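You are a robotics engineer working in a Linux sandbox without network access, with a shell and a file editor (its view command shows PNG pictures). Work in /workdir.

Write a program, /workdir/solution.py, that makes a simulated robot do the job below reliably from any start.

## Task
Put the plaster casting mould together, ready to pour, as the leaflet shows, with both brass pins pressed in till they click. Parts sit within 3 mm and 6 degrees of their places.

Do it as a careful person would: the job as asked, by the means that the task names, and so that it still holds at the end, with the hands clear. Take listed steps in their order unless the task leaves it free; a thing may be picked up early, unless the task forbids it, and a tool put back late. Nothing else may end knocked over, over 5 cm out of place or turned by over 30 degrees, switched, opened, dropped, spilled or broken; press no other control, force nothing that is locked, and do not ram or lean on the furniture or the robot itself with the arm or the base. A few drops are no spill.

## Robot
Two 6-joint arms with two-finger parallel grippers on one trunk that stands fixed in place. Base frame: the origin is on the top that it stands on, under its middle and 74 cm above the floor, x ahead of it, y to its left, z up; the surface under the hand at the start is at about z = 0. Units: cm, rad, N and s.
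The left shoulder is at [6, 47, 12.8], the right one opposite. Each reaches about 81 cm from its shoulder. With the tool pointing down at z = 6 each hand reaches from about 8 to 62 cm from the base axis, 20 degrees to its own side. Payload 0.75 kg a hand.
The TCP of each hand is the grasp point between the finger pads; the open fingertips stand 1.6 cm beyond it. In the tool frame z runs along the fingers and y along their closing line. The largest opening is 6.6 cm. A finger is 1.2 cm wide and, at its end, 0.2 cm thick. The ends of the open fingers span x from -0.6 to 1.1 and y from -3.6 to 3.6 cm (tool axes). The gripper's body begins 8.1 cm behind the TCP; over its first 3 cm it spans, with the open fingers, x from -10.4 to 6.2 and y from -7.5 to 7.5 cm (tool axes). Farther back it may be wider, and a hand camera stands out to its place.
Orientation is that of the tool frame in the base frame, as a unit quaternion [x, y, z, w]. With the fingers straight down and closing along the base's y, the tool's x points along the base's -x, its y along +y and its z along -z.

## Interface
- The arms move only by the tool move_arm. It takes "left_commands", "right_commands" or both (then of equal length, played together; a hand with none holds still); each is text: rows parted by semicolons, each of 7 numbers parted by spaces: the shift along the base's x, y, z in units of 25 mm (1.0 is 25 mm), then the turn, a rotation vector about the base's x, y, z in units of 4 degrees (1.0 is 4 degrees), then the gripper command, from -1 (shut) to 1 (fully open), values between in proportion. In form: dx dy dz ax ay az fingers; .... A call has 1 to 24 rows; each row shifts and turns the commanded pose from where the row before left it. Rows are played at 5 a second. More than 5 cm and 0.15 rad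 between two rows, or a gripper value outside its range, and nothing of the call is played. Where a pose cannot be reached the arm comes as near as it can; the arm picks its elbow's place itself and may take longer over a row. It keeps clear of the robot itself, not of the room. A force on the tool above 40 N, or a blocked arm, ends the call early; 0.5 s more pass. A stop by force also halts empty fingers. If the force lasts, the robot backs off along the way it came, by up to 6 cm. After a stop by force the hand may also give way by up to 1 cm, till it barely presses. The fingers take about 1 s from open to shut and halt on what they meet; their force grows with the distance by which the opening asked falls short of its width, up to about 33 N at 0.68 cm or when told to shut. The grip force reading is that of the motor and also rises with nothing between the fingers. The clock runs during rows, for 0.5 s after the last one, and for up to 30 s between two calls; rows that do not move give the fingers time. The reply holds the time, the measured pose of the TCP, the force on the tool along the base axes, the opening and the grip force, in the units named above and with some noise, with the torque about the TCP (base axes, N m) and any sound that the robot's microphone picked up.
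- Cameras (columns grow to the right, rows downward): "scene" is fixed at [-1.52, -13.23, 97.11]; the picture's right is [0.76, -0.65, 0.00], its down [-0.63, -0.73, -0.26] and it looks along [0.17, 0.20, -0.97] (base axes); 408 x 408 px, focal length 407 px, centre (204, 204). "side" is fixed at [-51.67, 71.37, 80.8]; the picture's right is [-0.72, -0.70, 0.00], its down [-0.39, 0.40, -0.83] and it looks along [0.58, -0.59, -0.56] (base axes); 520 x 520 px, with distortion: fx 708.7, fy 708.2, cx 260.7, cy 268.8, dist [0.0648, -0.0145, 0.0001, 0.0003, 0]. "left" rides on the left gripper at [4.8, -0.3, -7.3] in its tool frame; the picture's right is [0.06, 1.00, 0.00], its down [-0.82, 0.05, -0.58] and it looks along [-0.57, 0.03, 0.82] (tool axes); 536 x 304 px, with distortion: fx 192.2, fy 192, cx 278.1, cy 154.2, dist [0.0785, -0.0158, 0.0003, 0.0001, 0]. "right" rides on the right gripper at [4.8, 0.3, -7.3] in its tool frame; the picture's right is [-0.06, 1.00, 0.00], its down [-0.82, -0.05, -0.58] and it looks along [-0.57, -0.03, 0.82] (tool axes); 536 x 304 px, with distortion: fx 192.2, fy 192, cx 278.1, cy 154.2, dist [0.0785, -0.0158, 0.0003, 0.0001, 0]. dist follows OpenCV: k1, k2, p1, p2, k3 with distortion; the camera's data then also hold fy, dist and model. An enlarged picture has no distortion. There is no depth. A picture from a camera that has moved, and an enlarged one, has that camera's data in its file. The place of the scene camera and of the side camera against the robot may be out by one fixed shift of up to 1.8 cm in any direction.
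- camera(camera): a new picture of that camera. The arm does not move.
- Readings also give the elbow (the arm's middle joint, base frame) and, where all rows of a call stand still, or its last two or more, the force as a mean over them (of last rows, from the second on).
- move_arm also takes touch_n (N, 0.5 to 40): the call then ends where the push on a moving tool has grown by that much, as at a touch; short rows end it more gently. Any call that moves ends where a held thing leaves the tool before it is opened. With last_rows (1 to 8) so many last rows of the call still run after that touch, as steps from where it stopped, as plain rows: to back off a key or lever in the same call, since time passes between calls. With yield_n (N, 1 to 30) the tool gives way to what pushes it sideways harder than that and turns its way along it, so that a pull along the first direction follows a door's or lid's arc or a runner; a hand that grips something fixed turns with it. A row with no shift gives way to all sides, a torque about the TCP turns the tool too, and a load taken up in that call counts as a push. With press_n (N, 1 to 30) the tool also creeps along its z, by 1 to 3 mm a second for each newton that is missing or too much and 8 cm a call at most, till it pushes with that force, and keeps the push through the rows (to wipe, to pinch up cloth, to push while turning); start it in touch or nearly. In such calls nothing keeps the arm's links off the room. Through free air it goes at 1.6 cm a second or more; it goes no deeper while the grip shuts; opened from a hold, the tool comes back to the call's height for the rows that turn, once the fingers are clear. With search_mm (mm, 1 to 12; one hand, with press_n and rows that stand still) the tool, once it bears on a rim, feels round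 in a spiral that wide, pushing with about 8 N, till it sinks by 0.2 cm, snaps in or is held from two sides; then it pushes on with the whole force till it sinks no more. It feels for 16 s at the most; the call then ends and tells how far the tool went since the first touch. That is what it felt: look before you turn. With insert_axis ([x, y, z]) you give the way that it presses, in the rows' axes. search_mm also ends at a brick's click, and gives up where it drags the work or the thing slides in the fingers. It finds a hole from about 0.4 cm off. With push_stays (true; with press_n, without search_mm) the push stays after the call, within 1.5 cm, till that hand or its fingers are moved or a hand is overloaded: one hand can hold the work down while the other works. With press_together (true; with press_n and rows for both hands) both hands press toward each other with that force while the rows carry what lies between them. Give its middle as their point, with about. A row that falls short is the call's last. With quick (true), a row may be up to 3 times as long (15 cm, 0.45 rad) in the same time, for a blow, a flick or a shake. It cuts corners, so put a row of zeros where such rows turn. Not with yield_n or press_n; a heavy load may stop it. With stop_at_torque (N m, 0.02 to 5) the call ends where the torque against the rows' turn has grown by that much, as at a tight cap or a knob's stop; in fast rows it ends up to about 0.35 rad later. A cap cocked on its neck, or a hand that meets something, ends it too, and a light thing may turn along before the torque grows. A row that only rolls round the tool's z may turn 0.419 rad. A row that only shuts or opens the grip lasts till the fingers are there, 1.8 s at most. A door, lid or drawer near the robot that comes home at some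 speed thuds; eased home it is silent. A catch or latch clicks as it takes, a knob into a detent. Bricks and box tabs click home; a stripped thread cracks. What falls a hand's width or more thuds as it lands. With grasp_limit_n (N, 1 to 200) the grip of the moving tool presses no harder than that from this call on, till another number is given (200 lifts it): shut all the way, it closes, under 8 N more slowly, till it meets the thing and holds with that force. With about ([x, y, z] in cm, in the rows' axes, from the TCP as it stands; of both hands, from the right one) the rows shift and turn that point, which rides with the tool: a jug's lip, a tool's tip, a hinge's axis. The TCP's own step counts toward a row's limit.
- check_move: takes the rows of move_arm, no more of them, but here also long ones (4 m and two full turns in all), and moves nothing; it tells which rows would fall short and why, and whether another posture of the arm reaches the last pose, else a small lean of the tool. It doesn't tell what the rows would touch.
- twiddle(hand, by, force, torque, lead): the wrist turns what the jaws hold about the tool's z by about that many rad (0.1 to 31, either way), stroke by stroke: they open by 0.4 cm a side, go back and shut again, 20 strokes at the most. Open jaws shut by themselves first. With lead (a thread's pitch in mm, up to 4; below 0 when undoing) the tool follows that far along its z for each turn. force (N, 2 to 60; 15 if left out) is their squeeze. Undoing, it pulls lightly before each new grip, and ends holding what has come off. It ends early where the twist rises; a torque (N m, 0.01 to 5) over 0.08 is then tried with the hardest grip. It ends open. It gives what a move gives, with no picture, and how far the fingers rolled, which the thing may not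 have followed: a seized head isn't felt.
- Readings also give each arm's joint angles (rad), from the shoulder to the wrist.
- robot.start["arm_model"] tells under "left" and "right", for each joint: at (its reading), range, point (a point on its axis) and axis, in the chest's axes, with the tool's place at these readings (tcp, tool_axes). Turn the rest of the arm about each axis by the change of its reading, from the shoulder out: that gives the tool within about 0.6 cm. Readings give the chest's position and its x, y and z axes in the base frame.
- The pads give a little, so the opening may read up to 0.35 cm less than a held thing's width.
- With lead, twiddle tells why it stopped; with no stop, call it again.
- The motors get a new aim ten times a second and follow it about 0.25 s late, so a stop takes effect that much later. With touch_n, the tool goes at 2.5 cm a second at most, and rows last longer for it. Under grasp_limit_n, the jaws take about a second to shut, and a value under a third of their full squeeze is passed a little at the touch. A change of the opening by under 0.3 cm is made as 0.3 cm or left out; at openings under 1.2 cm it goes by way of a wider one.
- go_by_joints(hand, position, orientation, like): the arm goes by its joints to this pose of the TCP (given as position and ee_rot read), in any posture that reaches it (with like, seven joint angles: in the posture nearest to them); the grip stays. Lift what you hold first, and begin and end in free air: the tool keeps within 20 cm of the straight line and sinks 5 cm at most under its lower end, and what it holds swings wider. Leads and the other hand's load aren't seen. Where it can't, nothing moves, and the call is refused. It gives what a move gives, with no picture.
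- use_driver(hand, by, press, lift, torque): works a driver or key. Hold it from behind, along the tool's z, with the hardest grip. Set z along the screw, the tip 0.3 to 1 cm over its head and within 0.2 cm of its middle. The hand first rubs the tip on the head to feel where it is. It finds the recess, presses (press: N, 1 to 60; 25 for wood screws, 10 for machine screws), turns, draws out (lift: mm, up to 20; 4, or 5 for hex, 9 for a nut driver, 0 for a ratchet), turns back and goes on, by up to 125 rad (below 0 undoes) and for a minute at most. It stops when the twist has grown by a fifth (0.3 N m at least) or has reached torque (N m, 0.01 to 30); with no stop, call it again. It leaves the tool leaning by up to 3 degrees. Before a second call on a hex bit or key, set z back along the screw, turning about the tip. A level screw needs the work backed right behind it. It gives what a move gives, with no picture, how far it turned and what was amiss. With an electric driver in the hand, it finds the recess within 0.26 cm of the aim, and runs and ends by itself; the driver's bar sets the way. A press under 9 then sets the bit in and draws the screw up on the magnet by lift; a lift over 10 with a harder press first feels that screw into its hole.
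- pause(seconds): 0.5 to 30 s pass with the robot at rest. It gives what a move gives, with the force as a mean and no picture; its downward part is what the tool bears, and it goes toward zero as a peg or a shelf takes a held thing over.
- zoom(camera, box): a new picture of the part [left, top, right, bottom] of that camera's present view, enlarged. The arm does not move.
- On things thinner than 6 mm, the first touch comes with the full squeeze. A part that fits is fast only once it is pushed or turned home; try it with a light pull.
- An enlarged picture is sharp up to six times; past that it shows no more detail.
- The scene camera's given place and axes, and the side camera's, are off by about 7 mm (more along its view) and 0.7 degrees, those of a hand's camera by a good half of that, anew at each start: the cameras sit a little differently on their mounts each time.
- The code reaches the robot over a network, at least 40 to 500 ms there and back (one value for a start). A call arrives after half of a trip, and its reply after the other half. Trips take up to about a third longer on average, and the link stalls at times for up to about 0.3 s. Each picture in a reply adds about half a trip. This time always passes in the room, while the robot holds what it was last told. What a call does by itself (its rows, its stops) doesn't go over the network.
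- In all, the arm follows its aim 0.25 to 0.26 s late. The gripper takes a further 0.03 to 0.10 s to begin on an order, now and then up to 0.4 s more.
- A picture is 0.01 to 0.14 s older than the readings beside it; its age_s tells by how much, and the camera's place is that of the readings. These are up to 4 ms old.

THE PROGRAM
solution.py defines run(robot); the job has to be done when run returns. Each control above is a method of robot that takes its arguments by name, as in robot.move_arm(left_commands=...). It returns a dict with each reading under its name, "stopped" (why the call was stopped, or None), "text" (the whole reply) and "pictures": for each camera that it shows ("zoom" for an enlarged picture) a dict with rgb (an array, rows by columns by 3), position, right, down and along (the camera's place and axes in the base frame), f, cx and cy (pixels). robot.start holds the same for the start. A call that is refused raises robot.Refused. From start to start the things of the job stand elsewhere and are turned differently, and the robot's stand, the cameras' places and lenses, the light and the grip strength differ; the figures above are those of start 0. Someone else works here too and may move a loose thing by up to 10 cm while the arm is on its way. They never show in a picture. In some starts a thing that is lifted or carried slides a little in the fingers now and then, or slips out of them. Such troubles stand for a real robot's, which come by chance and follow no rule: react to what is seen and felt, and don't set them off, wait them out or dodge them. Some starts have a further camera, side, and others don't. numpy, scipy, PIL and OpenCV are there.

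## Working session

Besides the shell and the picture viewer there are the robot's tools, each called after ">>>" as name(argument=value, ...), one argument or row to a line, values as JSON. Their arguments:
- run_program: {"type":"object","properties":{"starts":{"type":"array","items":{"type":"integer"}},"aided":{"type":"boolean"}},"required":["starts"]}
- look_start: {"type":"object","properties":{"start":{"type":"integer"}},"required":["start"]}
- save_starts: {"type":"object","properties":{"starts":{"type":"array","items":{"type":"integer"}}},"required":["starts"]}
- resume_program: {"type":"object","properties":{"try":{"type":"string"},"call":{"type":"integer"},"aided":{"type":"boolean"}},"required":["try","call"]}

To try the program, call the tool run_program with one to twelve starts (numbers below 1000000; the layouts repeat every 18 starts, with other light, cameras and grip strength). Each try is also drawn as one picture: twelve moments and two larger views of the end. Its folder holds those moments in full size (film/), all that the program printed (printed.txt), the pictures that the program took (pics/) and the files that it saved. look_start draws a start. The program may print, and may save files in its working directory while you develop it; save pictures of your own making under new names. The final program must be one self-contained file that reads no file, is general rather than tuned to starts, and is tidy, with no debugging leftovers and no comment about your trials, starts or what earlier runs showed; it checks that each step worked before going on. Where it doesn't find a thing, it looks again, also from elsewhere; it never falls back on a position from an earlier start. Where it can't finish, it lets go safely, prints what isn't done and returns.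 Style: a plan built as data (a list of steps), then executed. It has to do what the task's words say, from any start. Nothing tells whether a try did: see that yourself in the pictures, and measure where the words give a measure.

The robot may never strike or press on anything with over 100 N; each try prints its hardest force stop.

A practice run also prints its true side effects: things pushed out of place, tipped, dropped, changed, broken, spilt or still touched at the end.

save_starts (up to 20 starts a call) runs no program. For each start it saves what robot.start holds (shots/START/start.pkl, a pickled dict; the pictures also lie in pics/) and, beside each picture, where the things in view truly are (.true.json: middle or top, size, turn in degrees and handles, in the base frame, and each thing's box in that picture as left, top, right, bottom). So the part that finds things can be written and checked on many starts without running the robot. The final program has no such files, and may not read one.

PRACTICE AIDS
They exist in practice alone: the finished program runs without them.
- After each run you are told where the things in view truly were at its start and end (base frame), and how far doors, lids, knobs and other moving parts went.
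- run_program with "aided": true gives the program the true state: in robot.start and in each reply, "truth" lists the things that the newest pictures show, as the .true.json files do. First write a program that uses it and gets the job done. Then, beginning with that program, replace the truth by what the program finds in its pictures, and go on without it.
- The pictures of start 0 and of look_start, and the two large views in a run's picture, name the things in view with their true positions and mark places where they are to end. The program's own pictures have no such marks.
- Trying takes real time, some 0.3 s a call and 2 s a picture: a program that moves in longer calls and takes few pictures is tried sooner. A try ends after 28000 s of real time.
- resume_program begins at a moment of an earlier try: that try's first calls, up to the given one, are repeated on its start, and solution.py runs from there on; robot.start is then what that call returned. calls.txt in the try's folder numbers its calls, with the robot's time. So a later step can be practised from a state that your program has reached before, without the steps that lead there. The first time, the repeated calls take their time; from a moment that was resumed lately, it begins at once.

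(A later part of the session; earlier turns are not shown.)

```bash
cd /workdir && cat src/80_*; cat devlog.py; cat sm.sh lg.sh; ls; ls runs* tries* 2>/dev/null | head -50
```

```text
# ------------------------------------------------------------------ the job

def on_foot(x, y, z, heading=0.0):
    return turn(Z * heading) @ shift(x, y, FOOT_TOP + z)


PIN_FIT = dict(entry=1.4, drops=(0.5, 0.85), press=33, clicks=True)
HALF_FIT = dict(entry=2.6, aside=(1.0, 0, 0))
CLAMP_FIT = dict(entry=3.25, drops=(0.0, 0.8, 1.6, 2.4), aside=(0, 0.4, 0), rests_on=HALF, press=15)

PLAN = [
    Step("first pin", PIN, on_foot(PIN_SPACING, 0, -1.4), **PIN_FIT),
    Step("second pin", PIN, on_foot(PIN_SPACING, 0, -1.4, np.pi), **PIN_FIT),
    Step("first half", HALF, on_foot(0, 0, 0), **HALF_FIT),
    Step("second half", HALF, on_foot(0, 0, 0, np.pi), **HALF_FIT),
    Step("first clamp", CLAMP, on_foot(0, 5.15, 1.75), **CLAMP_FIT),
    Step("second clamp", CLAMP, on_foot(0, 5.15, 1.75, np.pi), **CLAMP_FIT),
    Step("collar", COLLAR, on_foot(0, 0, 9.55), entry=0.65, rests_on=HALF, press=8),
    Step("funnel", FUNNEL, on_foot(0, 0, 10.75), entry=2.0, rests_on=COLLAR),
]

ALLOWED = np.array([0.3, 6 * DEG])
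MOST_MOVES, MOST_TRIES, MOST_REPEATS = 70, 4, 6


def misfit(kind, pose, place):
    """How far a part's middle is from where it belongs, and by how much it is turned."""
    distance = np.linalg.norm(moved(pose, kind.shape.centre) - moved(place, kind.shape.centre))
    twins = pose @ np.array(kind.twins)
    if kind.is_round:
        return np.array([distance, angle_between(twins[:, :3, 2], place[:3, 2]).min()])
    return np.array([distance, np.linalg.norm(rotvec_of(inverse(place) @ twins), axis=1).min()])


class Job:
    def __init__(self, robot, plan):
        self.robot, self.plan = robot, plan
        self.world = World(robot, [(step.kind, step.place) for step in plan])
        self.worker = Worker(self.world)
        self.tries = dict.fromkeys(plan, 0)

    def fitted(self, step):
        return next((thing for thing in self.world.things if thing.goal and thing.goal.step is step), None)

    def goal(self, step):
        return Goal(step, self.world.foot, [thing for thing in self.world.all_of(step.rests_on) if thing.goal])

    def is_done(self, step):
        """Whether a step's part sits right: with a margin at first, and just within bounds once that proves hard."""
        thing = self.fitted(step)
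        if thing is None:
            return False
        built_on = any(self.fitted(later) for later in self.plan[self.plan.index(step) + 1:])
        share = 1.0 if built_on or self.tries[step] > 2 else 0.7
        if step.clicks and not thing.clicked and thing.presses < 2:
            return False
        return bool(np.all(misfit(step.kind, thing.local, step.place) < share * ALLOWED))

    def left_to_do(self):
        return [step for step in self.plan if not self.is_done(step)]

    def take_stock(self):
        """Free the hands, find all things anew, and see which of them are in their places."""
        world, worker = self.world, self.worker
        for arm in world.arms:
            worker.get_clear(arm)
        worker.survey()
        for arm in world.arms[::-1]:
            if not arm.calibrated:
                worker.calibrate(arm)
        if set(world.missing()) & set(PARTS):
            worker.search(set(world.missing()) & set(PARTS))
        for step in self.plan:
            for thing in world.all_of(step.kind):
                near = np.all(misfit(step.kind, thing.pose, world.foot.pose @ step.place) < ALLOWED)
                if near and not thing.goal and not self.fitted(step):
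                    thing.displace(min(variants(step.kind),
                                       key=lambda variant: gap(thing.pose @ variant, world.foot.pose @ step.place)[1]))
                    thing.goal = self.goal(step)
                    thing.ride_on(world.foot)

    def bring(self, step):
        """Carry a loose part to a step's place, or to where it can be taken better."""
        world, worker, goal = self.world, self.worker, self.goal(step)
        loose = [thing for thing in world.all_of(step.kind) if not thing.goal]
        in_the_way = [thing for thing in loose if np.linalg.norm((thing.pose - goal.pose)[:2, 3]) < thing.kind.shape.radius]
        if not loose:
            raise Trouble(f"the {step.name} is not to be found")
        transfer = plan_move(world, in_the_way or loose, goal)
        if not np.isfinite(transfer.cost):
            raise Trouble(f"no way was found to bring the {step.name}")
        worker.pick(transfer)
        if transfer.arm.held and not len(transfer.stops):
            self.tries[step] += 1
            worker.put(transfer.arm, goal)
        elif transfer.arm.held:
            worker.set_down(transfer.arm, transfer.stops)

    def advance(self, step):
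        """Make one move toward getting a step done."""
        thing = self.fitted(step)
        if thing is None:
            self.bring(step)
            return
        offset = (thing.pose - thing.goal.pose)[:3, 3]
        upright = np.linalg.norm(offset[:2]) < 0.4 and misfit(step.kind, thing.local, step.place)[1] < 12 * DEG
        if upright and (step.clicks or offset[2] > 0.15) and step.press and thing.presses < (4 if step.clicks else 2):
            self.worker.press(thing)
        elif thing.clicked or self.tries[step] >= MOST_TRIES or self.fitted(self.plan[-1]) not in (None, thing):
            raise GiveUp(f"the {step.name} cannot be made to sit right")
        else:
            thing.goal = None
            thing.ride_on(None)

    def carry_out(self):
        """Work through the plan in its order, taking stock after any trouble and before calling it done."""
        self.worker.get_ready()
        up_to_date, troubles = False, []
        for _ in range(MOST_MOVES):
            try:
                if not up_to_date or not self.left_to_do():
                    self.take_stock()
                    up_to_date = True
                    if not self.left_to_do():
                        return
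                self.advance(self.left_to_do()[0])
            except (Trouble, self.robot.Refused) as trouble:
                troubles.append(str(trouble))
                if troubles.count(troubles[-1]) > MOST_REPEATS:
                    raise GiveUp(trouble) from trouble
                print(f"Looking afresh, since {trouble}")
                up_to_date = False

    def withdraw(self):
        """Leave nothing in the hands, and the hands clear of everything."""
        for arm in self.world.arms:
            try:
                self.worker.get_clear(arm)
                self.worker.park(arm)
            except (Trouble, self.robot.Refused) as trouble:
                print(f"The {arm.name} arm stays where it is: {trouble}")


def run(robot):
    job = Job(robot, PLAN)
    try:
        job.carry_out()
    except (GiveUp, Trouble, robot.Refused) as reason:
        print(f"Giving up: {reason}")
    job.withdraw()
    left = [step.name for step in job.left_to_do()]
    print(f"Not done: {', '.join(left)}" if left else "The mould is together and ready to pour.")


# ================================================================== practice logging (not in the final program)
import time as _time, pickle as _pickle, traceback as _tb, os as _os
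np.set_printoptions(precision=2, suppress=True, linewidth=200)
_LOG = open("log.txt", "w"); _S = dict(n=0, t=0.0, img=0, depth=0, w=None, truth={}); _REC = []
def _log(*a):
    print(f"{_S['n']:4d} {_S['t']:6.1f} " + "  " * _S['depth'] + " ".join(str(x) for x in a), file=_LOG, flush=True)
def _short(a):
    if isinstance(a, Thing): return f"{a.kind.name}@{np.round(a.middle, 1)}"
    if isinstance(a, (Arm, Camera, Kind)) or type(a).__name__ == "Step": return a.name
    if isinstance(a, Transfer):
        return f"T({_short(a.thing)} cost {a.cost:.1f} {a.arm.name} lean {np.degrees(np.arccos(-a.grasp.pose[2, 2])):.0f} w{a.grasp.width} {'stop ' + _short(a.stops[0]) if len(a.stops) else ''})"
    if isinstance(a, Goal): return f"G({np.round(a.pose[:3, 3], 2)})"
    if isinstance(a, np.ndarray) and a.shape == (4, 4): return f"P({np.round(a[:3, 3], 1)} z{np.round(a[:3, 2], 2)} x{np.round(a[:3, 0], 2)})"
    if isinstance(a, np.ndarray) and a.ndim == 3: return f"{len(a)} poses"
    if isinstance(a, set): a = list(a)
    if isinstance(a, View): return "view"
    if isinstance(a, float): return f"{a:.2f}"
    if isinstance(a, (list, tuple)): return "[" + ",".join(_short(x) for x in a) + "]"
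    return str(a)
def _dump():
    w = _S['w']
    _pickle.dump(dict(things=[(t.kind.name, t.pose, t.goal and t.goal.step.name, t.parent.name if t.parent in w.arms else None) for t in w.things], cloth=w.cloth.astype(np.float16),
        arms=[(a.q, a.offsets, a.width, a.grasp and a.grasp.width, a.camera.local) for a in w.arms]), open(f"world{_S['n']:04d}.pkl", "wb"))
def _true(thing):
    T = _S['truth']; f = T.get("foot"); c = [t for t in T.get(thing.kind.name, []) if np.linalg.norm(np.array(t["centre"]) - thing.middle) < 6]
    if not f or not c: return ""
    t = min(c, key=lambda t: np.linalg.norm(np.array(t["centre"]) - f[0]["centre"] - thing.middle + _S['w'].foot.middle))
    d = _S['w'].foot.pose[:3, :3].T @ (np.array(t["centre"]) - f[0]["centre"]) + (0, 0, 1.4) - moved(thing.goal.step.place, thing.kind.shape.centre)
    return f"TRUE {np.round(10 * d)} t{t['tilt']} footerr {np.round(10 * (_S['w'].foot.middle - f[0]['centre']))}"
def _trace(cls, name):
    f = getattr(cls, name)
    def g(self, *a, **k):
        _log(">", name, *map(_short, a)); _S['depth'] += 1
        try: r = f(self, *a, **k)
        except Trouble as e:
            if not getattr(e, "told", 0): _log("TROUBLE", e); e.told = 1; _dump(); _S.setdefault("troubles", []).append(f"{_S['n']}:{e}")
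            raise
        finally: _S['depth'] -= 1
        if r is not None: _log("<", name, _short(r))
        if name == "take_stock": _dump()
        if name == "inspect": _log("SITS", a[1].goal.step.name, np.round(10 * (moved(a[1].local, a[1].kind.shape.centre) - moved(a[1].goal.step.place, a[1].kind.shape.centre)), 1), f"{np.degrees(misfit(a[1].kind, a[1].local, a[1].goal.step.place)[1]):.1f}deg", _true(a[1]))
        return r
    setattr(cls, name, g)
for _c, _ns in ((Worker, "travel calibrate survey search pick put press inspect let_go get_clear set_down"), (Job, "advance take_stock"), (World, "forget")):
    for _n in _ns.split():
        if hasattr(_c, _n): _trace(_c, _n)
def _overlay(view, items, old, screens, text, name):
    c = np.vstack([moved(p, s.corners) for s, p in items]); px = view.project(c)
    lo, hi = np.clip(px.min(0), 0, view.size), np.clip(px.max(0), 0, view.size); m = 0.3 * (hi - lo).max() + 15
    k = 420 / min((hi - lo).max() + 2 * m, view.size.max()); v = view.cut(lo - m, hi + m, k)
    im = np.ascontiguousarray(v.rgb[..., ::-1]); im = np.clip(im * (190 / max(np.percentile(im, 97), 60)), 0, 255).astype(np.uint8)
    for it, col, r in ((old, (0, 0, 255), 8), (items, (0, 255, 0), 12)):
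        for p in expected_edges(v, it, screens).pixels: cv2.circle(im, (int(p[0] * 16), int(p[1] * 16)), r, col, -1, cv2.LINE_AA, 4)
    cv2.putText(im, text, (3, 14), 0, 0.45, (0, 255, 255), 1, cv2.LINE_AA)
    _S['img'] += 1; cv2.imwrite(f"o{_S['img']:04d}_{name}.jpg", im, [cv2.IMWRITE_JPEG_QUALITY, 88])
_align, _observe, _ofing, _adopt, _identify = World.align, World.observe, World.observe_fingers, World.adopt, identify
def _al(self, camera, view, node, items, screens, detail):
    r = _align(self, camera, view, node, items, screens, detail); _S['al'] = (r, items, screens, view.pose); return r
def _ob(self, camera, view, thing, *a, **k):
    _S['al'] = None; r = _observe(self, camera, view, thing, *a, **k)
    if _S['al'] and _S['al'][0][0] is not None:
        (motion, news), items, screens, view.pose = _S['al']; q, seen = quality(view, thing.kind, motion @ items[0][1], screens)
        text = f"{camera.name} {thing.kind.name} {r} q{q:.2f} seen{seen:.2f} d{news[2] @ np.linalg.solve(news[1], news[2]):.0f}"
        if seen > 0.15 and (thing.kind is not BOARD or not camera.parent):
            _overlay(view, [(s, motion @ p) for s, p in items], items, screens, f"{_S['img'] + 1} c{_S['n']} " + text, thing.kind.name)
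        _log(f"o{_S['img']}", text, "mm", np.round(news[2][:3] * 10, 1), "deg", np.round(np.degrees(news[2][3:]), 1), "sd", np.round(np.sqrt(np.diag(news[3]))[:3] * 10, 1))
    return r
def _of(self, arm, view):
    _ofing(self, arm, view); (motion, news), items, screens, view.pose = _S['al']; new = [(s, motion @ p) for s, p in items]
    text = f"fingers {agreement(view, new)[0]:.2f} w{arm.width:.2f}"; _overlay(view, new, items, screens, f"{_S['img'] + 1} " + text, "fingers")
    _log(f"o{_S['img']}", text, np.round(news[2][:3] * 10, 1), "offsets", np.round(arm.offsets * 1000))
def _ad(self, *a):
    t = _adopt(self, *a); _log("adopt", _short(t), f"tilt {np.degrees(np.arccos(t.pose[2, 2])):.0f}"); return t
def identify(views, kind, spot, *a):
    r = _identify(views, kind, spot, *a); _log("identify", kind.name, np.round(spot, 1), f"{r[0]:.2f}"); return r
World.align, World.observe, World.observe_fingers, World.adopt = _al, _ob, _of, _ad
_settle, _follow, _set_jaws, _init = Arm.settle, Arm.follow, Arm.set_jaws, World.__init__
def _se(self, pose, within, point=TIP, **k):
    n = _S['n']; _settle(self, pose, within, point, **k)
    _log(f"settle {_S['n'] - n} calls miss mm", np.round(10 * (moved(self.pose, point) - moved(pose, point)), 1), f"{np.degrees(gap(pose, self.pose)[1]):.1f}deg")
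_push, _send = Arm.push, Arm.send
def _pu(self, way, depth, limit, point=TIP):
    _S['push'] = (moved(self.pose, point), point, []); r = _push(self, way, depth, limit, point)
    _log(f"push {depth:.2f} lim {limit} -> {r:.2f}", "CLICK" * self.clicked, " ".join(_S['push'][2])); _S['push'] = None; return r
def _sn(self, *a, **k):
    _send(self, *a, **k)
    if _S.get('push'):
        p0, point, out = _S['push']; d = 10 * (moved(self.pose, point) - p0); out.append("%.0f,%.0f,%.1f|%.0f,%.0f,%.0f" % (*d, *self.force))
def _sj(self, opening, **k):
    _set_jaws(self, opening, **k); _log(f"jaws {opening:.2f} -> {self.width}")
def _in(self, *a): _init(self, *a); _S['w'] = self
Arm.settle, Arm.push, Arm.send, Arm.set_jaws, World.__init__ = _se, _pu, _sn, _sj, _in
class _Tap:
    def __init__(s, robot): s.r, s.start, s.Refused = robot, robot.start, robot.Refused; s.keep("start", {}, robot.start)
    def keep(s, name, k, r):
        r = dict(r); r["pictures"] = {c: {**p, "rgb": cv2.imencode(".png", p["rgb"])[1]} for c, p in r.get("pictures", {}).items()}; _REC.append((name, k, r))
    def __getattr__(s, name):
        def call(**k):
            r = getattr(s.r, name)(**k); _S['n'] += 1; _S['t'] = r.get("time", _S['t']); s.keep(name, k, r)
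            T = r.get("truth") or []; T = T["things"] if isinstance(T, dict) else T
            for nm in {t["name"].split()[-1] for t in T}: _S['truth'][nm] = [t for t in T if t["name"].split()[-1] == nm]
            if "left_ft_force" in r: _S['F'] = {h: np.round(r.get(h + "_mean force", r[h + "_ft_force"]), 0) for h in ("left", "right")}
            odd = [l for l in r["text"].splitlines() if name not in ("camera", "zoom") and not l.startswith(("time", "left", "right", "chest", "stops so far", "truth"))]
            if odd: _log("TEXT", " | ".join(odd)[:300])
            return r
        return call
_run = run
def run(robot):
    t0 = _time.process_time()
    try: _run(_Tap(robot))
    except Exception: _log(_tb.format_exc()); print(_tb.format_exc()[-250:])
    finally:
        _pickle.dump(_REC, open("rec.pkl", "wb")); w = _S['w']
        for t in w.things: _log("END", _short(t), np.round(t.local[:3, 3], 2) if t.parent else "")
        print(f"cpu {_time.process_time() - t0:.0f}")
#!/bin/sh
# sh sm.sh RUNPREFIX : summary of each try
for d in runs/$1*; do echo "== $d $(tail -1 $d/log.txt | cut -c1-12)"; grep "TROUBLE\|SITS\|Error\|TEXT.*\(stop\|thud\|crack\|left the\)" $d/log.txt | grep -v "${2:-zzzz}" | sed 's/  */ /g; s/\[ /[/g; s/\. / /g; s/\.\]/]/g; s/SITS //; s/ footerr.*//; s/^ *\([0-9]*\) [0-9.]* /\1 /' | cut -c1-${W:-110}; done
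#!/bin/sh
# sh lg.sh RUN 'from-pattern' [maxlines] [grep -v pattern]
sed -n "/$2/,\$p" runs/$1*/log.txt | grep -v "None\|File \"\|~~\|^    [a-z_]\|> park\|END${4:+\\|$4}" | sed 's/  */ /g; s/ sd \[.*//' | cut -c1-${W:-330} | head -${3:-60}
build.sh
dev.py
devlog.py
e1.py
ex1.py
ex2.py
ex3.py
ex4.py
ex5.py
ex6.py
exlib.py
geo.py
geo2.py
geo3.py
geo4.py
geo5.py
kin.py
lg.sh
mk.sh
p2.sh
pics
rec.py
runs
sh.py
shots
sim.py
sm.sh
solution.py
src
start0
sub.py
t1.py
t10.py
t11.py
t12.py
t13.py
t14.py
t15.py
t2.py
t20.py
t21.py
t22.py
t23.py
t3.py
t4.py
t5.py
t6.py
t7.py
t8.py
t9.py
w
runs:
002_start7
004_start3
005_start3
006_start17
006_start18
006_start19
006_start24
006_start25
006_start28
007_start25
008_start12
008_start13
008_start17
008_start18
008_start19
008_start22
008_start24
008_start27
008_start28
008_start29
008_start34
009_start7
010_start7
011_start1
011_start2
012_start2
013_start3
014_start21
014_start3
015_start3
016_start3
016_start8
017_start3
017_start6
017_start8
018_start0
018_start1
018_start2
018_start6
018_start7
018_start8
019_start10
019_start11
019_start12
019_start13
019_start14
019_start15
019_start16
019_start17
```

```bash
cd /workdir && awk '$1>=100 && $1<=140' runs/019_start11/log.txt | grep -v "None\|> park" | sed 's/  */ /g; s/ sd \[.*//' | cut -c1-300 | head -80
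```

```text
 106 256.8 push 1.30 lim 4 -> 1.04 -2,1,-2.8|1,-1,2 -3,-0,-5.1|2,-1,2 -5,-0,-7.4|1,-1,2 -6,-1,-8.4|5,-1,7 -6,-1,-8.4|5,-2,9 -6,-1,-8.4|5,-0,11 -6,-1,-8.3|-3,3,1
 107 258.9 jaws 0.00 -> 1.05
 109 261.6 o53 left pin True q0.66 seen1.00 d0 mm [ 0.2 -0.8 0.1] deg [ 0. -0.1 1.1]
 109 261.6 > put left G([15.33 2.93 2.6 ])
 109 261.6 > travel left P([16.6 2.9 9.6] z[-0.72 0.01 -0.69] x[-0.69 0.02 0.72])
 112 272.0 o54 left pin True q0.56 seen1.00 d0 mm [-0.1 0. -0. ] deg [-0.6 -0.3 0.2]
 112 272.0 o55 left foot True q0.90 seen0.48 d4 mm [ 1.3 -0.6 -1.1] deg [ 0.1 -0.3 0.1]
 113 272.0 o56 scene foot True q0.91 seen0.95 d0 mm [-0.2 0.1 0. ] deg [-0. -0. -0.1]
 113 272.0 o57 scene pin True q0.84 seen0.97 d1 mm [0.2 0.6 0.2] deg [0.3 0.1 0.3]
 114 272.0 o58 side foot True q0.76 seen1.00 d1 mm [ 5.8 1.5 -9.9] deg [ 0.2 0.3 -0. ]
 114 272.0 o59 side pin True q0.93 seen0.87 d1 mm [-0.3 -0.1 1.1] deg [ 0. 0.1 -0.6]
 116 277.7 settle 2 calls miss mm [-0.4 0.6 -0. ] 0.8deg
 117 277.7 o60 left pin True q0.58 seen1.00 d0 mm [-0.1 -0. -0. ] deg [-0.1 0. -0. ]
 117 277.7 o61 left foot True q0.91 seen0.56 d1 mm [ 0.1 -0.2 -0.2] deg [ 0. -0.1 -0. ]
 118 280.3 settle 1 calls miss mm [ 0.3 -0.3 0.3] 0.6deg
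 119 280.3 o62 left pin True q0.73 seen1.00 d7 mm [ 1.7 -0.5 -5.1] deg [ 2.3 35.2 -2.5]
 119 280.3 o63 left foot True q0.92 seen0.56 d1 mm [-0.3 0. -0. ] deg [ 0.1 -0. -0.1]
 123 290.3 settle 4 calls miss mm [-0.5 0.3 0.1] 0.3deg
 126 294.7 push 1.26 lim 5 -> 1.42 -1,1,-5.1|0,-1,2 -1,1,-10.1|-0,-1,2 -1,1,-14.2|1,-1,4
 126 294.7 > let_go left foot@[15.3 -2.5 2.6]
 127 296.6 jaws 2.10 -> 2.14
 129 301.2 > inspect left pin@[15.2 3. 4.9]
 130 303.6 jaws 6.60 -> 6.6
 131 303.6 o64 left foot True q0.89 seen0.92 d0 mm [-0.1 0.1 0.1] deg [ 0. -0. -0.]
 131 303.6 o65 left half True q0.65 seen0.42 d0 mm [0.2 0. 0. ] deg [ 0. -0.1 -0.2]
 131 303.6 o65 left half True q0.55 seen0.13 d1 mm [-0.5 0. -0.3] deg [ 0.1 -0. -0.1]
 131 303.6 o66 left pin True q0.67 seen0.54 d3 mm [-2. 1. -4.2] deg [-1. 1. -1.1]
 132 303.6 o67 scene foot True q0.91 seen0.95 d0 mm [-0.1 0. 0. ] deg [-0. -0. -0.]
 132 303.6 o68 scene pin True q0.61 seen0.43 d3 mm [-0.6 -0.4 -2.4] deg [0.5 0.5 0.6]
 133 303.6 o69 side foot True q0.82 seen0.98 d0 mm [ 0.4 0.4 -0.6] deg [ 0.1 -0. 0.1]
 133 303.6 o70 side pin True q0.49 seen0.36 d3 mm [ 1. -0.5 -1.6] deg [-1.5 0. -1.3]
 133 303.6 SITS first pin [-0.3 2. -8. ] 2.6deg TRUE [-1. 14. -0.] t89 footerr [ 3. -1. -0.]
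 133 303.6 > advance first pin
 133 303.6 > press pin@[15.2 2.8 3.8]
 133 303.6 > travel left P([15.4 2.9 10.9] z[-0.17 -0.04 -0.98] x[-0.95 -0.25 0.17])
 135 311.2 jaws 4.00 -> 4.01
 136 311.2 o71 left foot True q0.92 seen0.89 d1 mm [ 0.4 -0. 0. ] deg [-0. -0. 0.]
 136 311.2 o72 left pin True q0.68 seen0.36 d0 mm [ 0. -0.3 -0. ] deg [-0.6 0. -0.6]
 137 314.1 jaws 0.00 -> 0.0
 139 317.7 settle 2 calls miss mm [-0.6 0.3 -0.9] 0.2deg
```

```bash
cd /workdir && cat sim.py sh.py; sh sm.sh 019_start9; ls runs/019_start9/*.pkl
```

```text
"""Offline planner simulation: perfect sight and execution, with some noise.  python3 sim.py [seed=N] [v] layouts..."""
from dev import *
import dev,time,types
KINDS={k.name:k for k in WANTED}
VERB='v' in sys.argv; SEED=int(([a[5:] for a in sys.argv if a.startswith('seed=')] or [0])[0])
class Refused(Exception): pass
def load(n):
    if str(n).endswith('.pkl'):
        d=pickle.load(open(n,'rb')); start=pickle.load(open('w/world25.pkl','rb'))[2]
        return [(k,p) for k,p,g,h in d['things']],d['cloth'].astype(np.float32),start
    return pickle.load(open(f'w/world{n}.pkl','rb'))
def why(sp,tool,g,rise):
    P=np.array([backed(tool,b) for b in (0,1.5,3,5)]+[raised(tool,u) for u in (rise/2,rise)]); q=sp.arm.readings_at(P)
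    f,b=sp.rooms(q,np.array([g.opening]*4+[g.width]*2)); r=np.minimum(q-JOINT_RANGE[:,0],JOINT_RANGE[:,1]-q).min(0)
    return f"(tilt{np.degrees(np.arccos(-tool[2,2])):.0f} f{f.min():.2f}@{f.argmin()} b{b.min():.1f} q{r.argmin()+1}:{r.min():.2f} s{strain(q).max():.1f})"
def simulate(n,seed):
    things,cloth,start=load(n); rng=np.random.default_rng([seed,n if isinstance(n,int) else 0]); robot=types.SimpleNamespace(start=start,Refused=Refused)
    job=Job(robot,PLAN); w=job.world; w.cloth=cloth; OUT=[]
    jit=shift(rng.normal(0,1.0,3)*(1,1,0)) if seed else np.eye(4)
    for k,p in things: w.things.append(w.belief.add(Thing(KINDS[k],jit@p),spread(.1,.01)))
    w.arms[0].calibrated=True
    if 'scatter' in sys.argv:
        parts=[t for t in w.things if t.kind in PARTS]; w.things=[t for t in w.things if t.kind not in PARTS]
        for kind in (HALF,HALF,FUNNEL,COLLAR,CLAMP,CLAMP,PIN,PIN):
            rests={HALF:kind.rests[:1],COLLAR:kind.rests[:1],FUNNEL:kind.rests[:2],CLAMP:kind.rests[:3],PIN:kind.rests[:1]}[kind]
            H=w.obstacles(); lying=list(resting_poses(kind,[rests[rng.integers(len(rests))]],5*DEG))
            while True:
                p=shift(moved(w.board.pose,rng.uniform((-38,-16,0),(38,18,0))))@lying[rng.integers(len(lying))]; p[2,3]-=moved(p,kind.shape.corners)[:,2].min()
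                pts=moved(p,np.vstack([kind.shape.corners,kind.shape.points,kind.shape.inner])); h=H[map_cells(np.vstack([pts+d for d in (.3*X,-.3*X,.3*Y,-.3*Y)]))]
                if np.ptp(h)<.1 and h.max()<1.4: break
            w.things.append(w.belief.add(Thing(kind,raised(p,h.max())),spread(.1,.01)))
    if len(w.all_of(PIN))<2 and str(n)=='24': w.things.append(w.belief.add(Thing(PIN,shift(35.4,-14,.6)@turn(Z*rng.uniform(0,3))@turn(Y*np.pi/2)@shift(0,0,-2)),spread(.1,.01)))
    for a in w.arms:
        a.camera.local=frame(np.c_[unit((0,1,0)),unit((-.82,0,-.575)),unit((-.575,0,.82))],(4.8,0,-7.3)); a.calibrated=True; a.q=a.aim=PARKED
        if seed: a.offsets=rng.normal(0,1,6)*np.array([.008,.008,.008,.03,.03,.03])
    def follow(self,corners,pace=1): self.q=self.aim=np.array(corners[-1])
    def push(self,way,depth,limit,point=TIP):
        if self.held and way[2]==-1:
            low=moved(self.held.pose,self.held.kind.shape.corners)[:,2].min()
            if limit==4: depth=min(depth,low-BOARD_TOP)
            else:
                g=S['goal']; depth=min(depth,(self.held.pose-g.pose)[2,3])
        self.q=self.aim=self.readings_at(shift(depth*way)@self.pose); self.clicked=limit>20; return depth
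    def jaws(self,o): self.width=self.held.kind and self.grasp.width if self.held else S.get('w',0) if o==0 else min(o,WIDEST)
    def settle(self,pose,within,point=TIP): self.glide(pose)
    S={}; Arm.follow,Arm.push,Arm.set_jaws,Arm.settle=follow,push,jaws,settle; Arm.take_over=lambda s,r:None
    Camera.picture=lambda s:None
    World.observe=lambda *a,**k:True; World.review=lambda *a,**k:[]; World.observe_fingers=lambda *a:None; World.look=lambda s,t,c:[True]*len(t)
    def refit(self,camera,view,thing,leeways,at,guesses=()):
        if leeways is IN_FINGERS and seed and S.pop('fresh',0):
            thing.local=shift(TIP)@twisted(rng.normal(0,1,6)*np.array([.08,.05,.1,.015,.04,.015]),np.zeros(3))@shift(-TIP)@thing.local
        return True
    World.refit=refit
    Worker.survey=lambda s:[s.park(a) for a in w.arms]; Worker.search=lambda *a:None; Worker.get_ready=lambda s:None
    def pick(self,t,*a,**k):
        S['w']=t.grasp.width; S['fresh']=1
        OUT.append(f"{t.thing.kind.name[:2]}:{t.arm.name[0]}{np.degrees(np.arccos(-t.grasp.pose[2,2])):.0f}w{t.grasp.width:.0f}c{t.cost:.1f}{'>' if len(t.stops) else ''}")
        if VERB: OUT.append(why(self.space(t.arm,[t.thing]),t.thing.pose@t.variant@t.grasp.pose,t.grasp,LIFT))
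        return PICK(self,t,*a,**k)
    def put(self,arm,goal):
        S['goal']=goal
        if VERB:
            c=self.space(arm).rate_goal(goal.step.kind,[self.hold(arm)],goal)[...,0]; d,v=best_index(c); d=goal.step.drops[d]
            OUT.append(f'put d{d} '+why(self.space(arm),raised(goal.pose,d)@variants(goal.step.kind)[v]@self.hold(arm).pose,arm.grasp,goal.step.rise-d)+'\n   ')
        return PUT(self,arm,goal)
    Worker.pick,Worker.put=pick,put
    dev.print=lambda *a:(m:="["+" ".join(map(str,a)).replace("Looking afresh, since ","")+"]") in OUT[-1:] or OUT.append(m)
    t0=time.time()
    try: job.carry_out()
    except (GiveUp,Trouble) as e: OUT.append(f'GIVEUP')
    if 'brief' in sys.argv: OUT=[o for o in OUT if o[0] in '[G' or float(o.split('c')[-1].strip('>'))>(16 if o[-1]=='>' else 7)]+[f'n={sum(o[2]==":" for o in OUT)}']
    for st in job.left_to_do()[:1]: OUT+=[f"{t.kind.name} {t.middle} z{t.pose[:3,2]} x{t.pose[:3,0]}" for t in w.all_of(st.kind) if not t.goal]
    print(n,f'({n%18 if isinstance(n,int) else ""}) s{seed} {time.time()-t0:.0f}s',' '.join(OUT),flush=True)
    return job
PICK,PUT=Worker.pick,Worker.put
if __name__=='__main__':
    for a in sys.argv[1:]:
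        if a.isdigit() or a.endswith('.pkl'): simulate(int(a) if a.isdigit() else a,SEED)
import sys,glob,cv2
from dev import sheet
d=glob.glob(f'/workdir/runs/{sys.argv[1]}*')[0]
ims=[]
for a in sys.argv[2:]:
    lo,hi=(a.split('-')+[a])[:2]
    for k in range(int(lo),int(hi)+1): ims+= [cv2.imread(f) for f in glob.glob(f'{d}/o{k:04d}_*')]
sheet(ims,'/workdir/w/m0.png',min(4,len(ims)),400)
== runs/019_start9  679 1158.9 
91 first pin [0.2 0.3 5.8] 0.6deg TRUE [-0 1 6] t1
123 first pin [-0.6 0.8 3 ] 0.2deg TRUE [-1 1 4] t2
145 first pin [0.8 -0.5 -0.3] 0.0deg TRUE [0 0 0] t2
235 second pin [-0.9 0.3 5.2] 0.3deg TRUE [-0 -0 6] t179
261 second pin [-0.3 0.1 0.1] 0.1deg TRUE [-0 -0 -0] t180
416 first half [-0.3 -1 -0.1] 0.4deg TRUE [0 -0 0] t0
511 second half [0.7 -0.4 -0.2] 0.1deg TRUE [1 -0 -0] t0
550 first clamp [-0.9 -0.6 -0.7] 0.3deg TRUE [-1 -0 0] t0
635 second clamp [-0.5 1.5 0.8] 0.5deg TRUE [-1 2 1] t0
635 TROUBLE no way was found to bring the collar
644 TROUBLE no way was found to bring the collar
651 TROUBLE no way was found to bring the collar
658 TROUBLE no way was found to bring the collar
665 TROUBLE no way was found to bring the collar
672 TROUBLE no way was found to bring the collar
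679 TROUBLE no way was found to bring the collar
runs/019_start9/rec.pkl
runs/019_start9/world0043.pkl
runs/019_start9/world0635.pkl
runs/019_start9/world0644.pkl
runs/019_start9/world0651.pkl
runs/019_start9/world0658.pkl
runs/019_start9/world0665.pkl
runs/019_start9/world0672.pkl
runs/019_start9/world0679.pkl
```

```bash
cd /workdir && python3 sh.py 019_start11 52-54 57 59 60 62-63 66 68 70 72; awk '$1>=96 && $1<=106' runs/019_start11/log.txt | grep -v "None\|> park" | sed 's/  */ /g; s/ sd \[.*//' | cut -c1-300 | head -80
```

```text
 96 242.6 settle 3 calls miss mm [-0.7 1.5 0.1] 0.2deg
 97 242.6 o52 left pin True q0.80 seen1.00 d0 mm [-0.1 0.1 -0.2] deg [-0. -0.1 0.2]
 99 246.3 settle 2 calls miss mm [-0.4 0.3 -0.8] 0.5deg
 106 256.8 push 1.30 lim 4 -> 1.04 -2,1,-2.8|1,-1,2 -3,-0,-5.1|2,-1,2 -5,-0,-7.4|1,-1,2 -6,-1,-8.4|5,-1,7 -6,-1,-8.4|5,-2,9 -6,-1,-8.4|5,-0,11 -6,-1,-8.3|-3,3,1
```

View /workdir/w/m0.png

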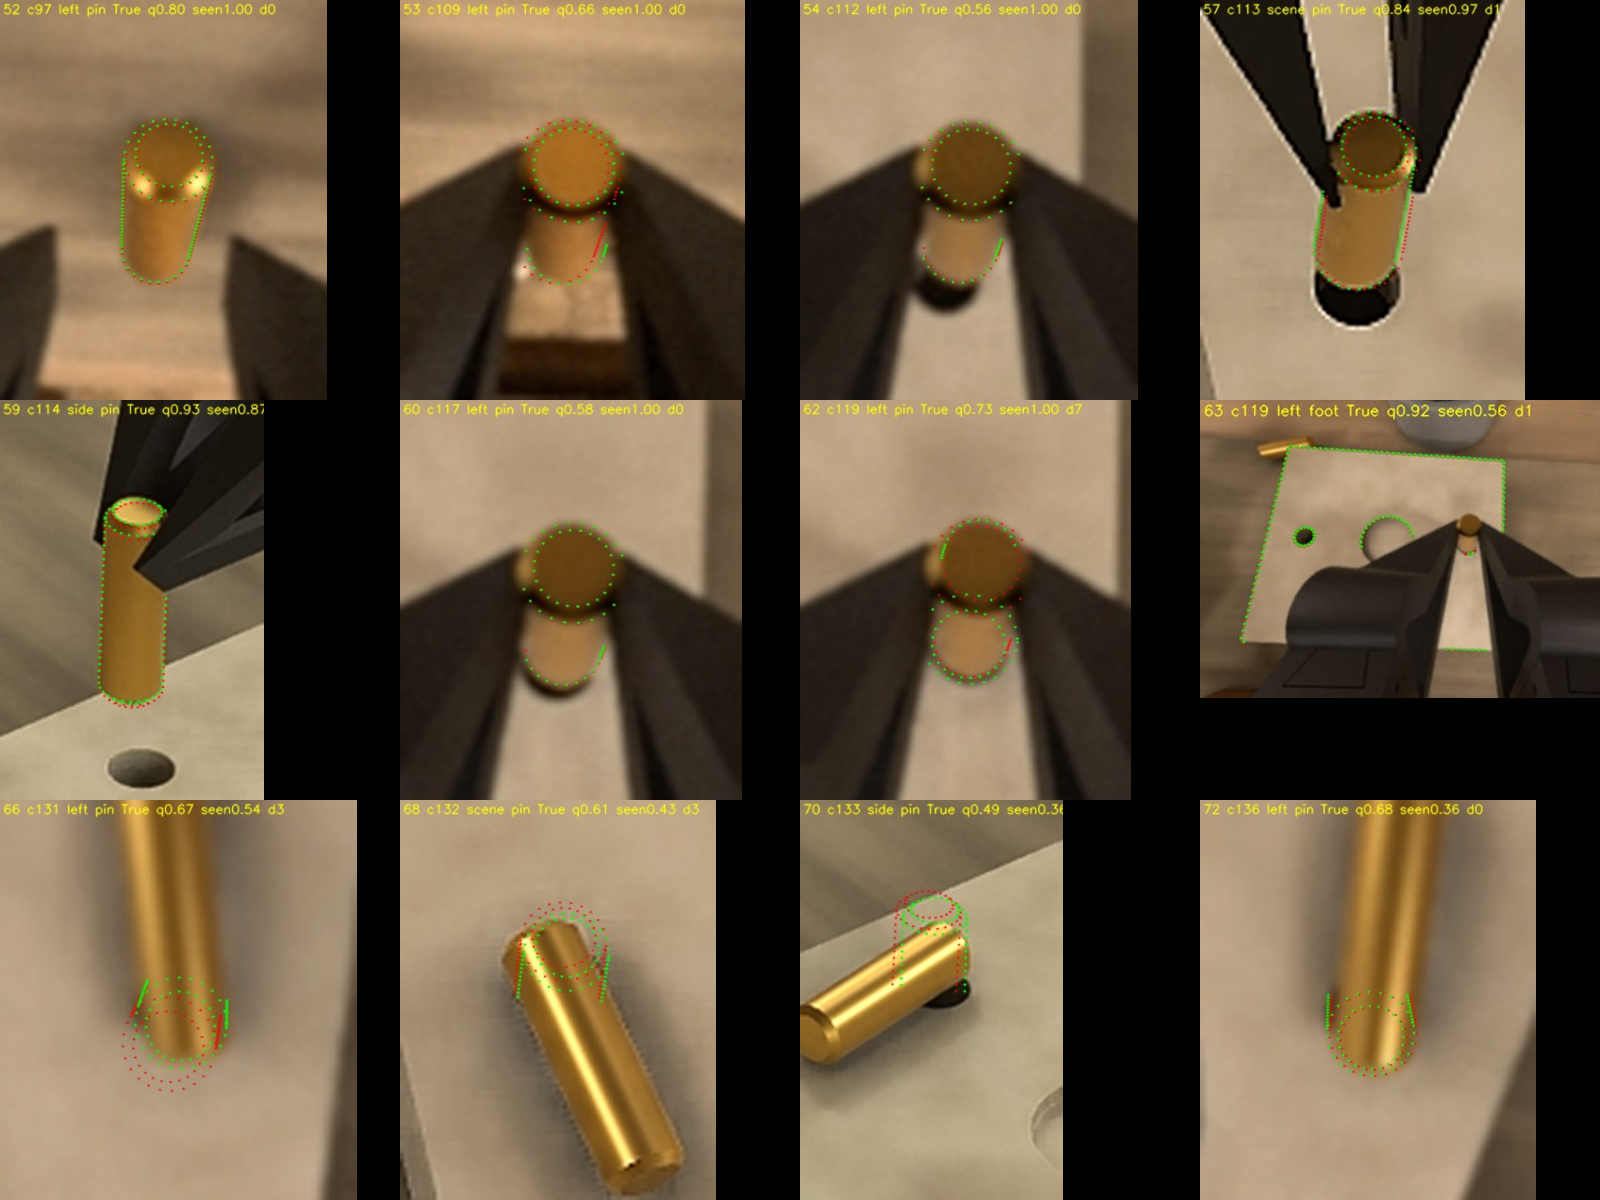

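```bash
cd /workdir && W=120 sh sm.sh 019_start12 "pin\|half" | head -30; W=120 sh sm.sh 019_start13 "pin\|half" | head -30; grep -h "SITS" -B12 runs/019_start12/log.txt runs/019_start13/log.txt | grep "clamp" | grep -v "None" | sed 's/  */ /g; s/ mm \[.*//' | cut -c1-100 | head -70
```

```text
== runs/019_start12  934 1354.2 
354 TROUBLE the collar seems to have been moved
511 first clamp [1.2 -0.2 -0.1] 0.7deg TRUE [2 0 1] t0
631 TROUBLE the second clamp does not go in
766 TROUBLE the second clamp does not go in
838 second clamp [0.2 2.9 -1.1] 1.3deg TRUE [-1 2 33] t180
908 second clamp [0.9 0.1 15 ] 5.2deg TRUE [-0 1 33] t180
931 second clamp [-6.3 0.2 10.3] 7.8deg TRUE [-0 1 33] t180
== runs/019_start13  933 1367.0 
502 first clamp [0.8 0.1 0.6] 0.7deg TRUE [0 0 1] t0
657 TROUBLE the second clamp does not go in
698 TROUBLE the left arm cannot go straight there
826 TROUBLE the second clamp does not go in
905 second clamp [2 1.6 11.6] 0.4deg TRUE [4 1 32] t180
931 second clamp [-4.7 -1.9 0.7] 6.2deg 
 331 563.9 o136 right clamp True q0.79 seen0.02 d1
 348 589.3 o149 right clamp True q0.90 seen0.23 d0
 409 665.9 o189 right clamp True q0.59 seen0.25 d0
 455 732.9 o216 left clamp True q0.88 seen1.00 d0
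 509 807.2 o238 left clamp True q0.85 seen0.77 d2
 510 807.2 o240 scene clamp True q0.86 seen0.77 d3
 511 807.2 o242 side clamp True q0.93 seen0.51 d2
 511 807.2 SITS first clamp [ 1.2 -0.2 -0.1] 0.7deg TRUE [2. 0. 1.] t0 footerr [-7. 0. -0.]
 834 1226.0 > inspect left clamp@[17.5 7.3 10.4]
 836 1227.8 o368 left clamp True q0.69 seen0.84 d5
 837 1227.8 o370 scene clamp True q0.53 seen0.77 d6
 838 1227.8 SITS second clamp [ 0.2 2.9 -1.1] 1.3deg TRUE [-1. 2. 33.] t180 footerr [-7. 1. 0.]
 904 1309.4 > inspect left clamp@[17.2 7.3 7.7]
 906 1311.0 o397 left clamp True q0.83 seen1.00 d14
 907 1311.0 o399 scene clamp True q0.71 seen0.89 d10
 908 1311.0 SITS second clamp [ 0.9 0.1 15. ] 5.2deg TRUE [-0. 1. 33.] t180 footerr [-7. 0. 0.]
 927 1341.7 > inspect left clamp@[17.2 7.5 9.5]
 929 1344.0 o405 left clamp True q0.83 seen0.11 d0
 929 1344.0 o407 left clamp True q0.82 seen0.79 d20
 931 1344.0 SITS second clamp [-6.3 0.2 10.3] 7.8deg TRUE [-0. 1. 33.] t180 footerr [-7. 0. 0.]
 226 388.0 o108 right clamp True q0.83 seen0.02 d0
 392 608.2 o146 right clamp True q0.82 seen0.11 d0
 392 608.2 o147 right clamp True q0.43 seen0.67 d1
 448 680.3 o168 right clamp True q0.55 seen0.56 d0
 500 761.4 o189 left clamp True q0.80 seen1.00 d2
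 500 761.4 o190 left clamp True q0.88 seen0.87 d0
 501 761.4 o192 scene clamp True q0.85 seen0.87 d1
 502 761.4 o194 side clamp True q0.86 seen0.75 d2
 502 761.4 SITS first clamp [0.8 0.1 0.6] 0.7deg TRUE [0. 0. 1.] t0 footerr [-1. 0. 0.]
 901 1315.4 > inspect left clamp@[20.8 -2. 10.4]
 903 1317.3 o364 left clamp True q0.89 seen0.97 d3
 904 1317.3 o366 scene clamp True q0.60 seen0.79 d4
 905 1317.3 o368 side clamp True q0.52 seen0.39 d1
 905 1317.3 SITS second clamp [ 2. 1.6 11.6] 0.4deg TRUE [ 4. 1. 32.] t180 footerr [-2. 1. 1.]
 927 1351.4 > inspect left clamp@[20.5 -2.1 9. ]
 929 1357.6 o371 left clamp True q0.95 seen0.08 d1
 929 1357.6 o372 left clamp True q0.76 seen0.61 d1
 931 1357.6 SITS second clamp [-4.7 -1.9 0.7] 6.2deg 
```

```bash
cd /workdir && python3 sh.py 019_start12 368 370 397 399; cp w/m0.png w/m1.png; python3 sh.py 019_start13 364 366 368 372; python3 -c "
import cv2,numpy as np
cv2.imwrite('w/m0.png',np.vstack([cv2.imread('w/m1.png'),cv2.imread('w/m0.png')]))"
```

```text
(no output)
```

View /workdir/w/m0.png

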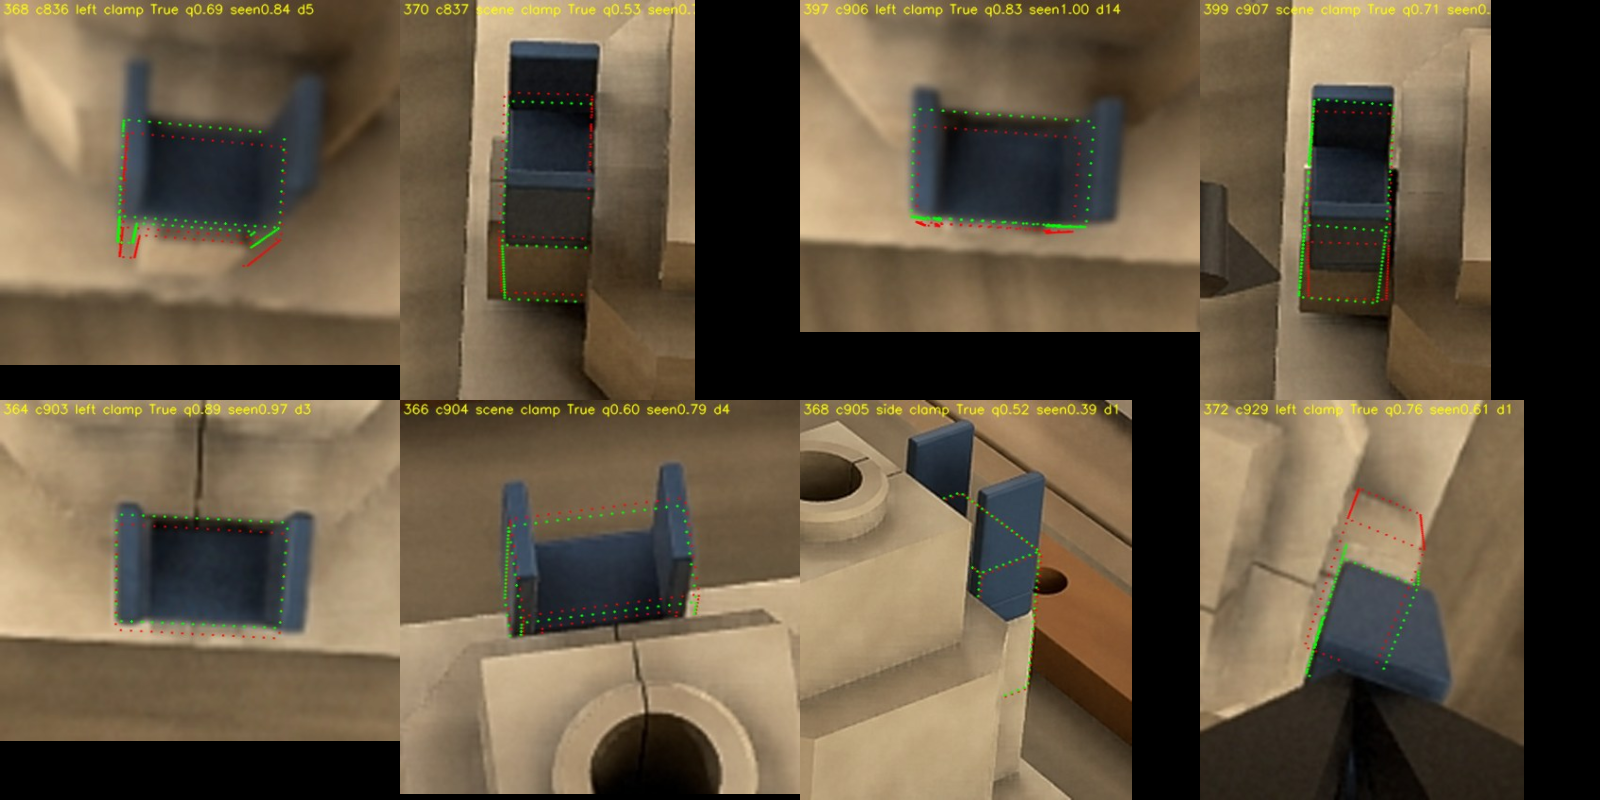

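```bash
cd /workdir && for s in 12 13; do echo == $s; awk '$1>=502 && $1<=600' runs/019_start$s/log.txt | grep "> pick\|clamp True\|clamp False\|> put\|set_down" | sed 's/  */ /g; s/ mm \[.*//' | cut -c1-150 | head -16; grep "adopt clamp" runs/019_start$s/log.txt | head -3;  done; cat dev.py rec.py | head -80
```

```text
== 12
 509 807.2 o238 left clamp True q0.85 seen0.77 d2
 510 807.2 o240 scene clamp True q0.86 seen0.77 d3
 511 807.2 o242 side clamp True q0.93 seen0.51 d2
 511 807.2 > pick T(clamp@[12.4 34.4 1.6] cost 6.6 left lean 45 w1.8 )
 514 818.2 o244 left clamp True q0.88 seen1.00 d6
 520 825.8 o245 left clamp True q0.87 seen1.00 d2
 529 837.0 o246 left clamp True q0.87 seen1.00 d2
 529 837.0 > put left G([17.39 7.5 5.75])
 532 845.3 o247 left clamp True q0.88 seen1.00 d1
 532 845.3 o248 left clamp True q0.89 seen0.07 d1
 533 845.3 o252 scene clamp True q0.87 seen1.00 d4
 534 845.3 o255 side clamp True q0.62 seen0.97 d2
 536 847.5 o256 left clamp True q0.86 seen1.00 d0
 536 847.5 o257 left clamp True q0.86 seen0.07 d0
 538 849.2 o258 left clamp True q0.85 seen1.00 d3
 538 849.2 o259 left clamp True q0.79 seen0.07 d0
  12   12.2     adopt clamp@[13.6 35.8  1.9] tilt 91
  12   12.2     adopt clamp@[30.6 21.4  2.2] tilt 1
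== 13
 502 761.4 o194 side clamp True q0.86 seen0.75 d2
 502 761.4 > pick T(clamp@[ 4.3 12.1 1.7] cost 6.4 left lean 45 w1.8 stop P([14.2 25.8 1.2] z[0. 0. 1.] x[-0.87 0.5 0. ]))
 505 772.9 o196 left clamp True q0.79 seen1.00 d4
 505 772.9 o197 left clamp True q0.54 seen0.02 d0
 509 778.4 o198 left clamp True q0.78 seen1.00 d1
 520 792.4 o199 left clamp True q0.78 seen0.98 d6
 520 792.4 > set_down left 17 poses
 536 820.2 > pick T(clamp@[14. 25.8 3.2] cost 0.8 left lean 15 w3.1 )
 539 827.6 o201 left clamp True q0.81 seen1.00 d2
 543 833.0 o202 left clamp True q0.87 seen1.00 d7
 554 847.0 o203 left clamp True q0.70 seen1.00 d15
 554 847.0 > put left G([20.73 -2.23 5.8 ])
 556 851.9 o204 left clamp True q0.68 seen0.98 d1
 557 851.9 o210 scene clamp True q0.44 seen0.87 d0
 558 851.9 o213 side clamp True q0.63 seen0.93 d12
 564 859.8 o214 left clamp True q0.67 seen0.98 d1
  11   15.4     adopt clamp@[32.9 22.2  2.3] tilt 0
  11   15.4     adopt clamp@[ 6.3 11.5  1.9] tilt 82
import glob,pickle,sys,os
for _f in sorted(glob.glob('/workdir/src/*.py')): exec(compile(open(_f).read(),_f,'exec'))
np.set_printoptions(precision=2,suppress=True,linewidth=200)
def draw(view,items,screens=(),col=(0,255,0),im=None,k=1):
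    if im is None:
        im=np.ascontiguousarray(view.rgb[...,::-1]); im=np.clip(im*(150/np.percentile(im,90)),0,255).astype(np.uint8)
        if k!=1: im=cv2.resize(im,None,fx=k,fy=k,interpolation=cv2.INTER_CUBIC)
    if items:
        e=expected_edges(view,items,screens)
        for p in (e.pixels+.5)*k-.5: cv2.circle(im,(int(p[0]*16),int(p[1]*16)),10,col,-1,cv2.LINE_AA,4)
    return im
def sheet(ims,path,cols=4,size=400):
    out=[]
    for im in ims:
        s=size/max(im.shape[:2]); im=cv2.resize(im,None,fx=s,fy=s,interpolation=cv2.INTER_AREA if s<1 else cv2.INTER_CUBIC); out.append(im)
    h=max(i.shape[0] for i in out); w=max(i.shape[1] for i in out)
    S=np.zeros((h*((len(out)+cols-1)//cols),w*cols,3),np.uint8)
    for k,im in enumerate(out): S[k//cols*h:k//cols*h+im.shape[0],k%cols*w:k%cols*w+im.shape[1]]=im
    cv2.imwrite(path,S)
def dataset():
    for d in sorted(glob.glob('/workdir/runs/00[78]_*')): yield d,pickle.load(open(d+'/log.pkl','rb'))
def align2d(view,items,cm=3.0,res=10):
    c=moved(items[0][1],items[0][0].centre); s=res/view.pixels_per_cm(c); v=view.cut((0,0),view.size,s); r=int(cm*res)
    maps=np.pad(heading_maps(v),((0,0),(r,r),(r,r))); e=expected_edges(v,items); e.pixels=e.pixels+r
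    sc=slide(maps,e,r); i,j=np.unravel_index(sc.argmax(),sc.shape)
    return shift(view.pose[:3,:2]@np.array([j-r,i-r])/res),sc.max()
from dev import *
def load(run):
    d=glob.glob(f'/workdir/runs/{run}*')[0]; R=pickle.load(open(d+'/rec.pkl','rb'))
    for n,k,r in R:
        for p in r['pictures'].values(): p['rgb']=cv2.imdecode(p['rgb'],1)
    return R
class Stub:
    def __init__(s,R): s.start=R[0][2]
def aims(R,hand):
    """replay commanded joint aims; returns {call:(aim,q,force)}"""
    a=Arm(Stub(R),hand); out={}; P=None
    for i,(n,k,r) in enumerate(R):
        if n=='go_by_joints' and k['hand']==hand: P=frame(Rotation.from_quat(k['orientation']).as_matrix(),k['position'])
        elif n=='move_arm' and hand+'_commands' in k:
            for row in k[hand+'_commands'].split(';'):
                v=np.array(row.split(),float); P=shift(v[:3]*2.5)@turn(v[3:6]*4*DEG,P[:3,3])@P
        else: continue
        a.read(r); out[i]=(a.solve(P),a.q.copy(),np.array(r.get(hand+'_mean force',r[hand+'_ft_force'])),P,a.pose)
    return out
if __name__=='__main__':
    R=load(sys.argv[1]); A=aims(R,sys.argv[2]); last=None
    for i,(aim,q,F,P,M) in A.items():
        if last is not None and int(sys.argv[3])<=i<=int(sys.argv[4]):
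            print(i,'daim',np.round((aim-last[0])*1e3).astype(int),'dq',np.round((q-last[1])*1e3).astype(int),'lag',np.round((aim-q)*1e3).astype(int),'F',np.round(F).astype(int),'dcmd',np.round((P-last[2])[:3,3]*10,1),'dpos',np.round((M-last[3])[:3,3]*10,1))
        last=(aim,q,P,M)
```

```bash
cd /workdir && python3 sh.py 019_start12 244 245 252 255; cp w/m0.png w/m1.png; python3 sh.py 019_start13 196 198 201 203; python3 -c "
import cv2,numpy as np
cv2.imwrite('w/m0.png',np.vstack([cv2.imread('w/m1.png'),cv2.imread('w/m0.png')]))"
```

```text
Traceback (most recent call last):
  File "<string>", line 3, in <module>
    cv2.imwrite('w/m0.png',np.vstack([cv2.imread('w/m1.png'),cv2.imread('w/m0.png')]))
                           ~~~~~~~~~^^^^^^^^^^^^^^^^^^^^^^^^^^^^^^^^^^^^^^^^^^^^^^^^^
ValueError: all the input array dimensions except for the concatenation axis must match exactly, but along dimension 1, the array at index 0 has size 1292 and the array at index 1 has size 1600
```

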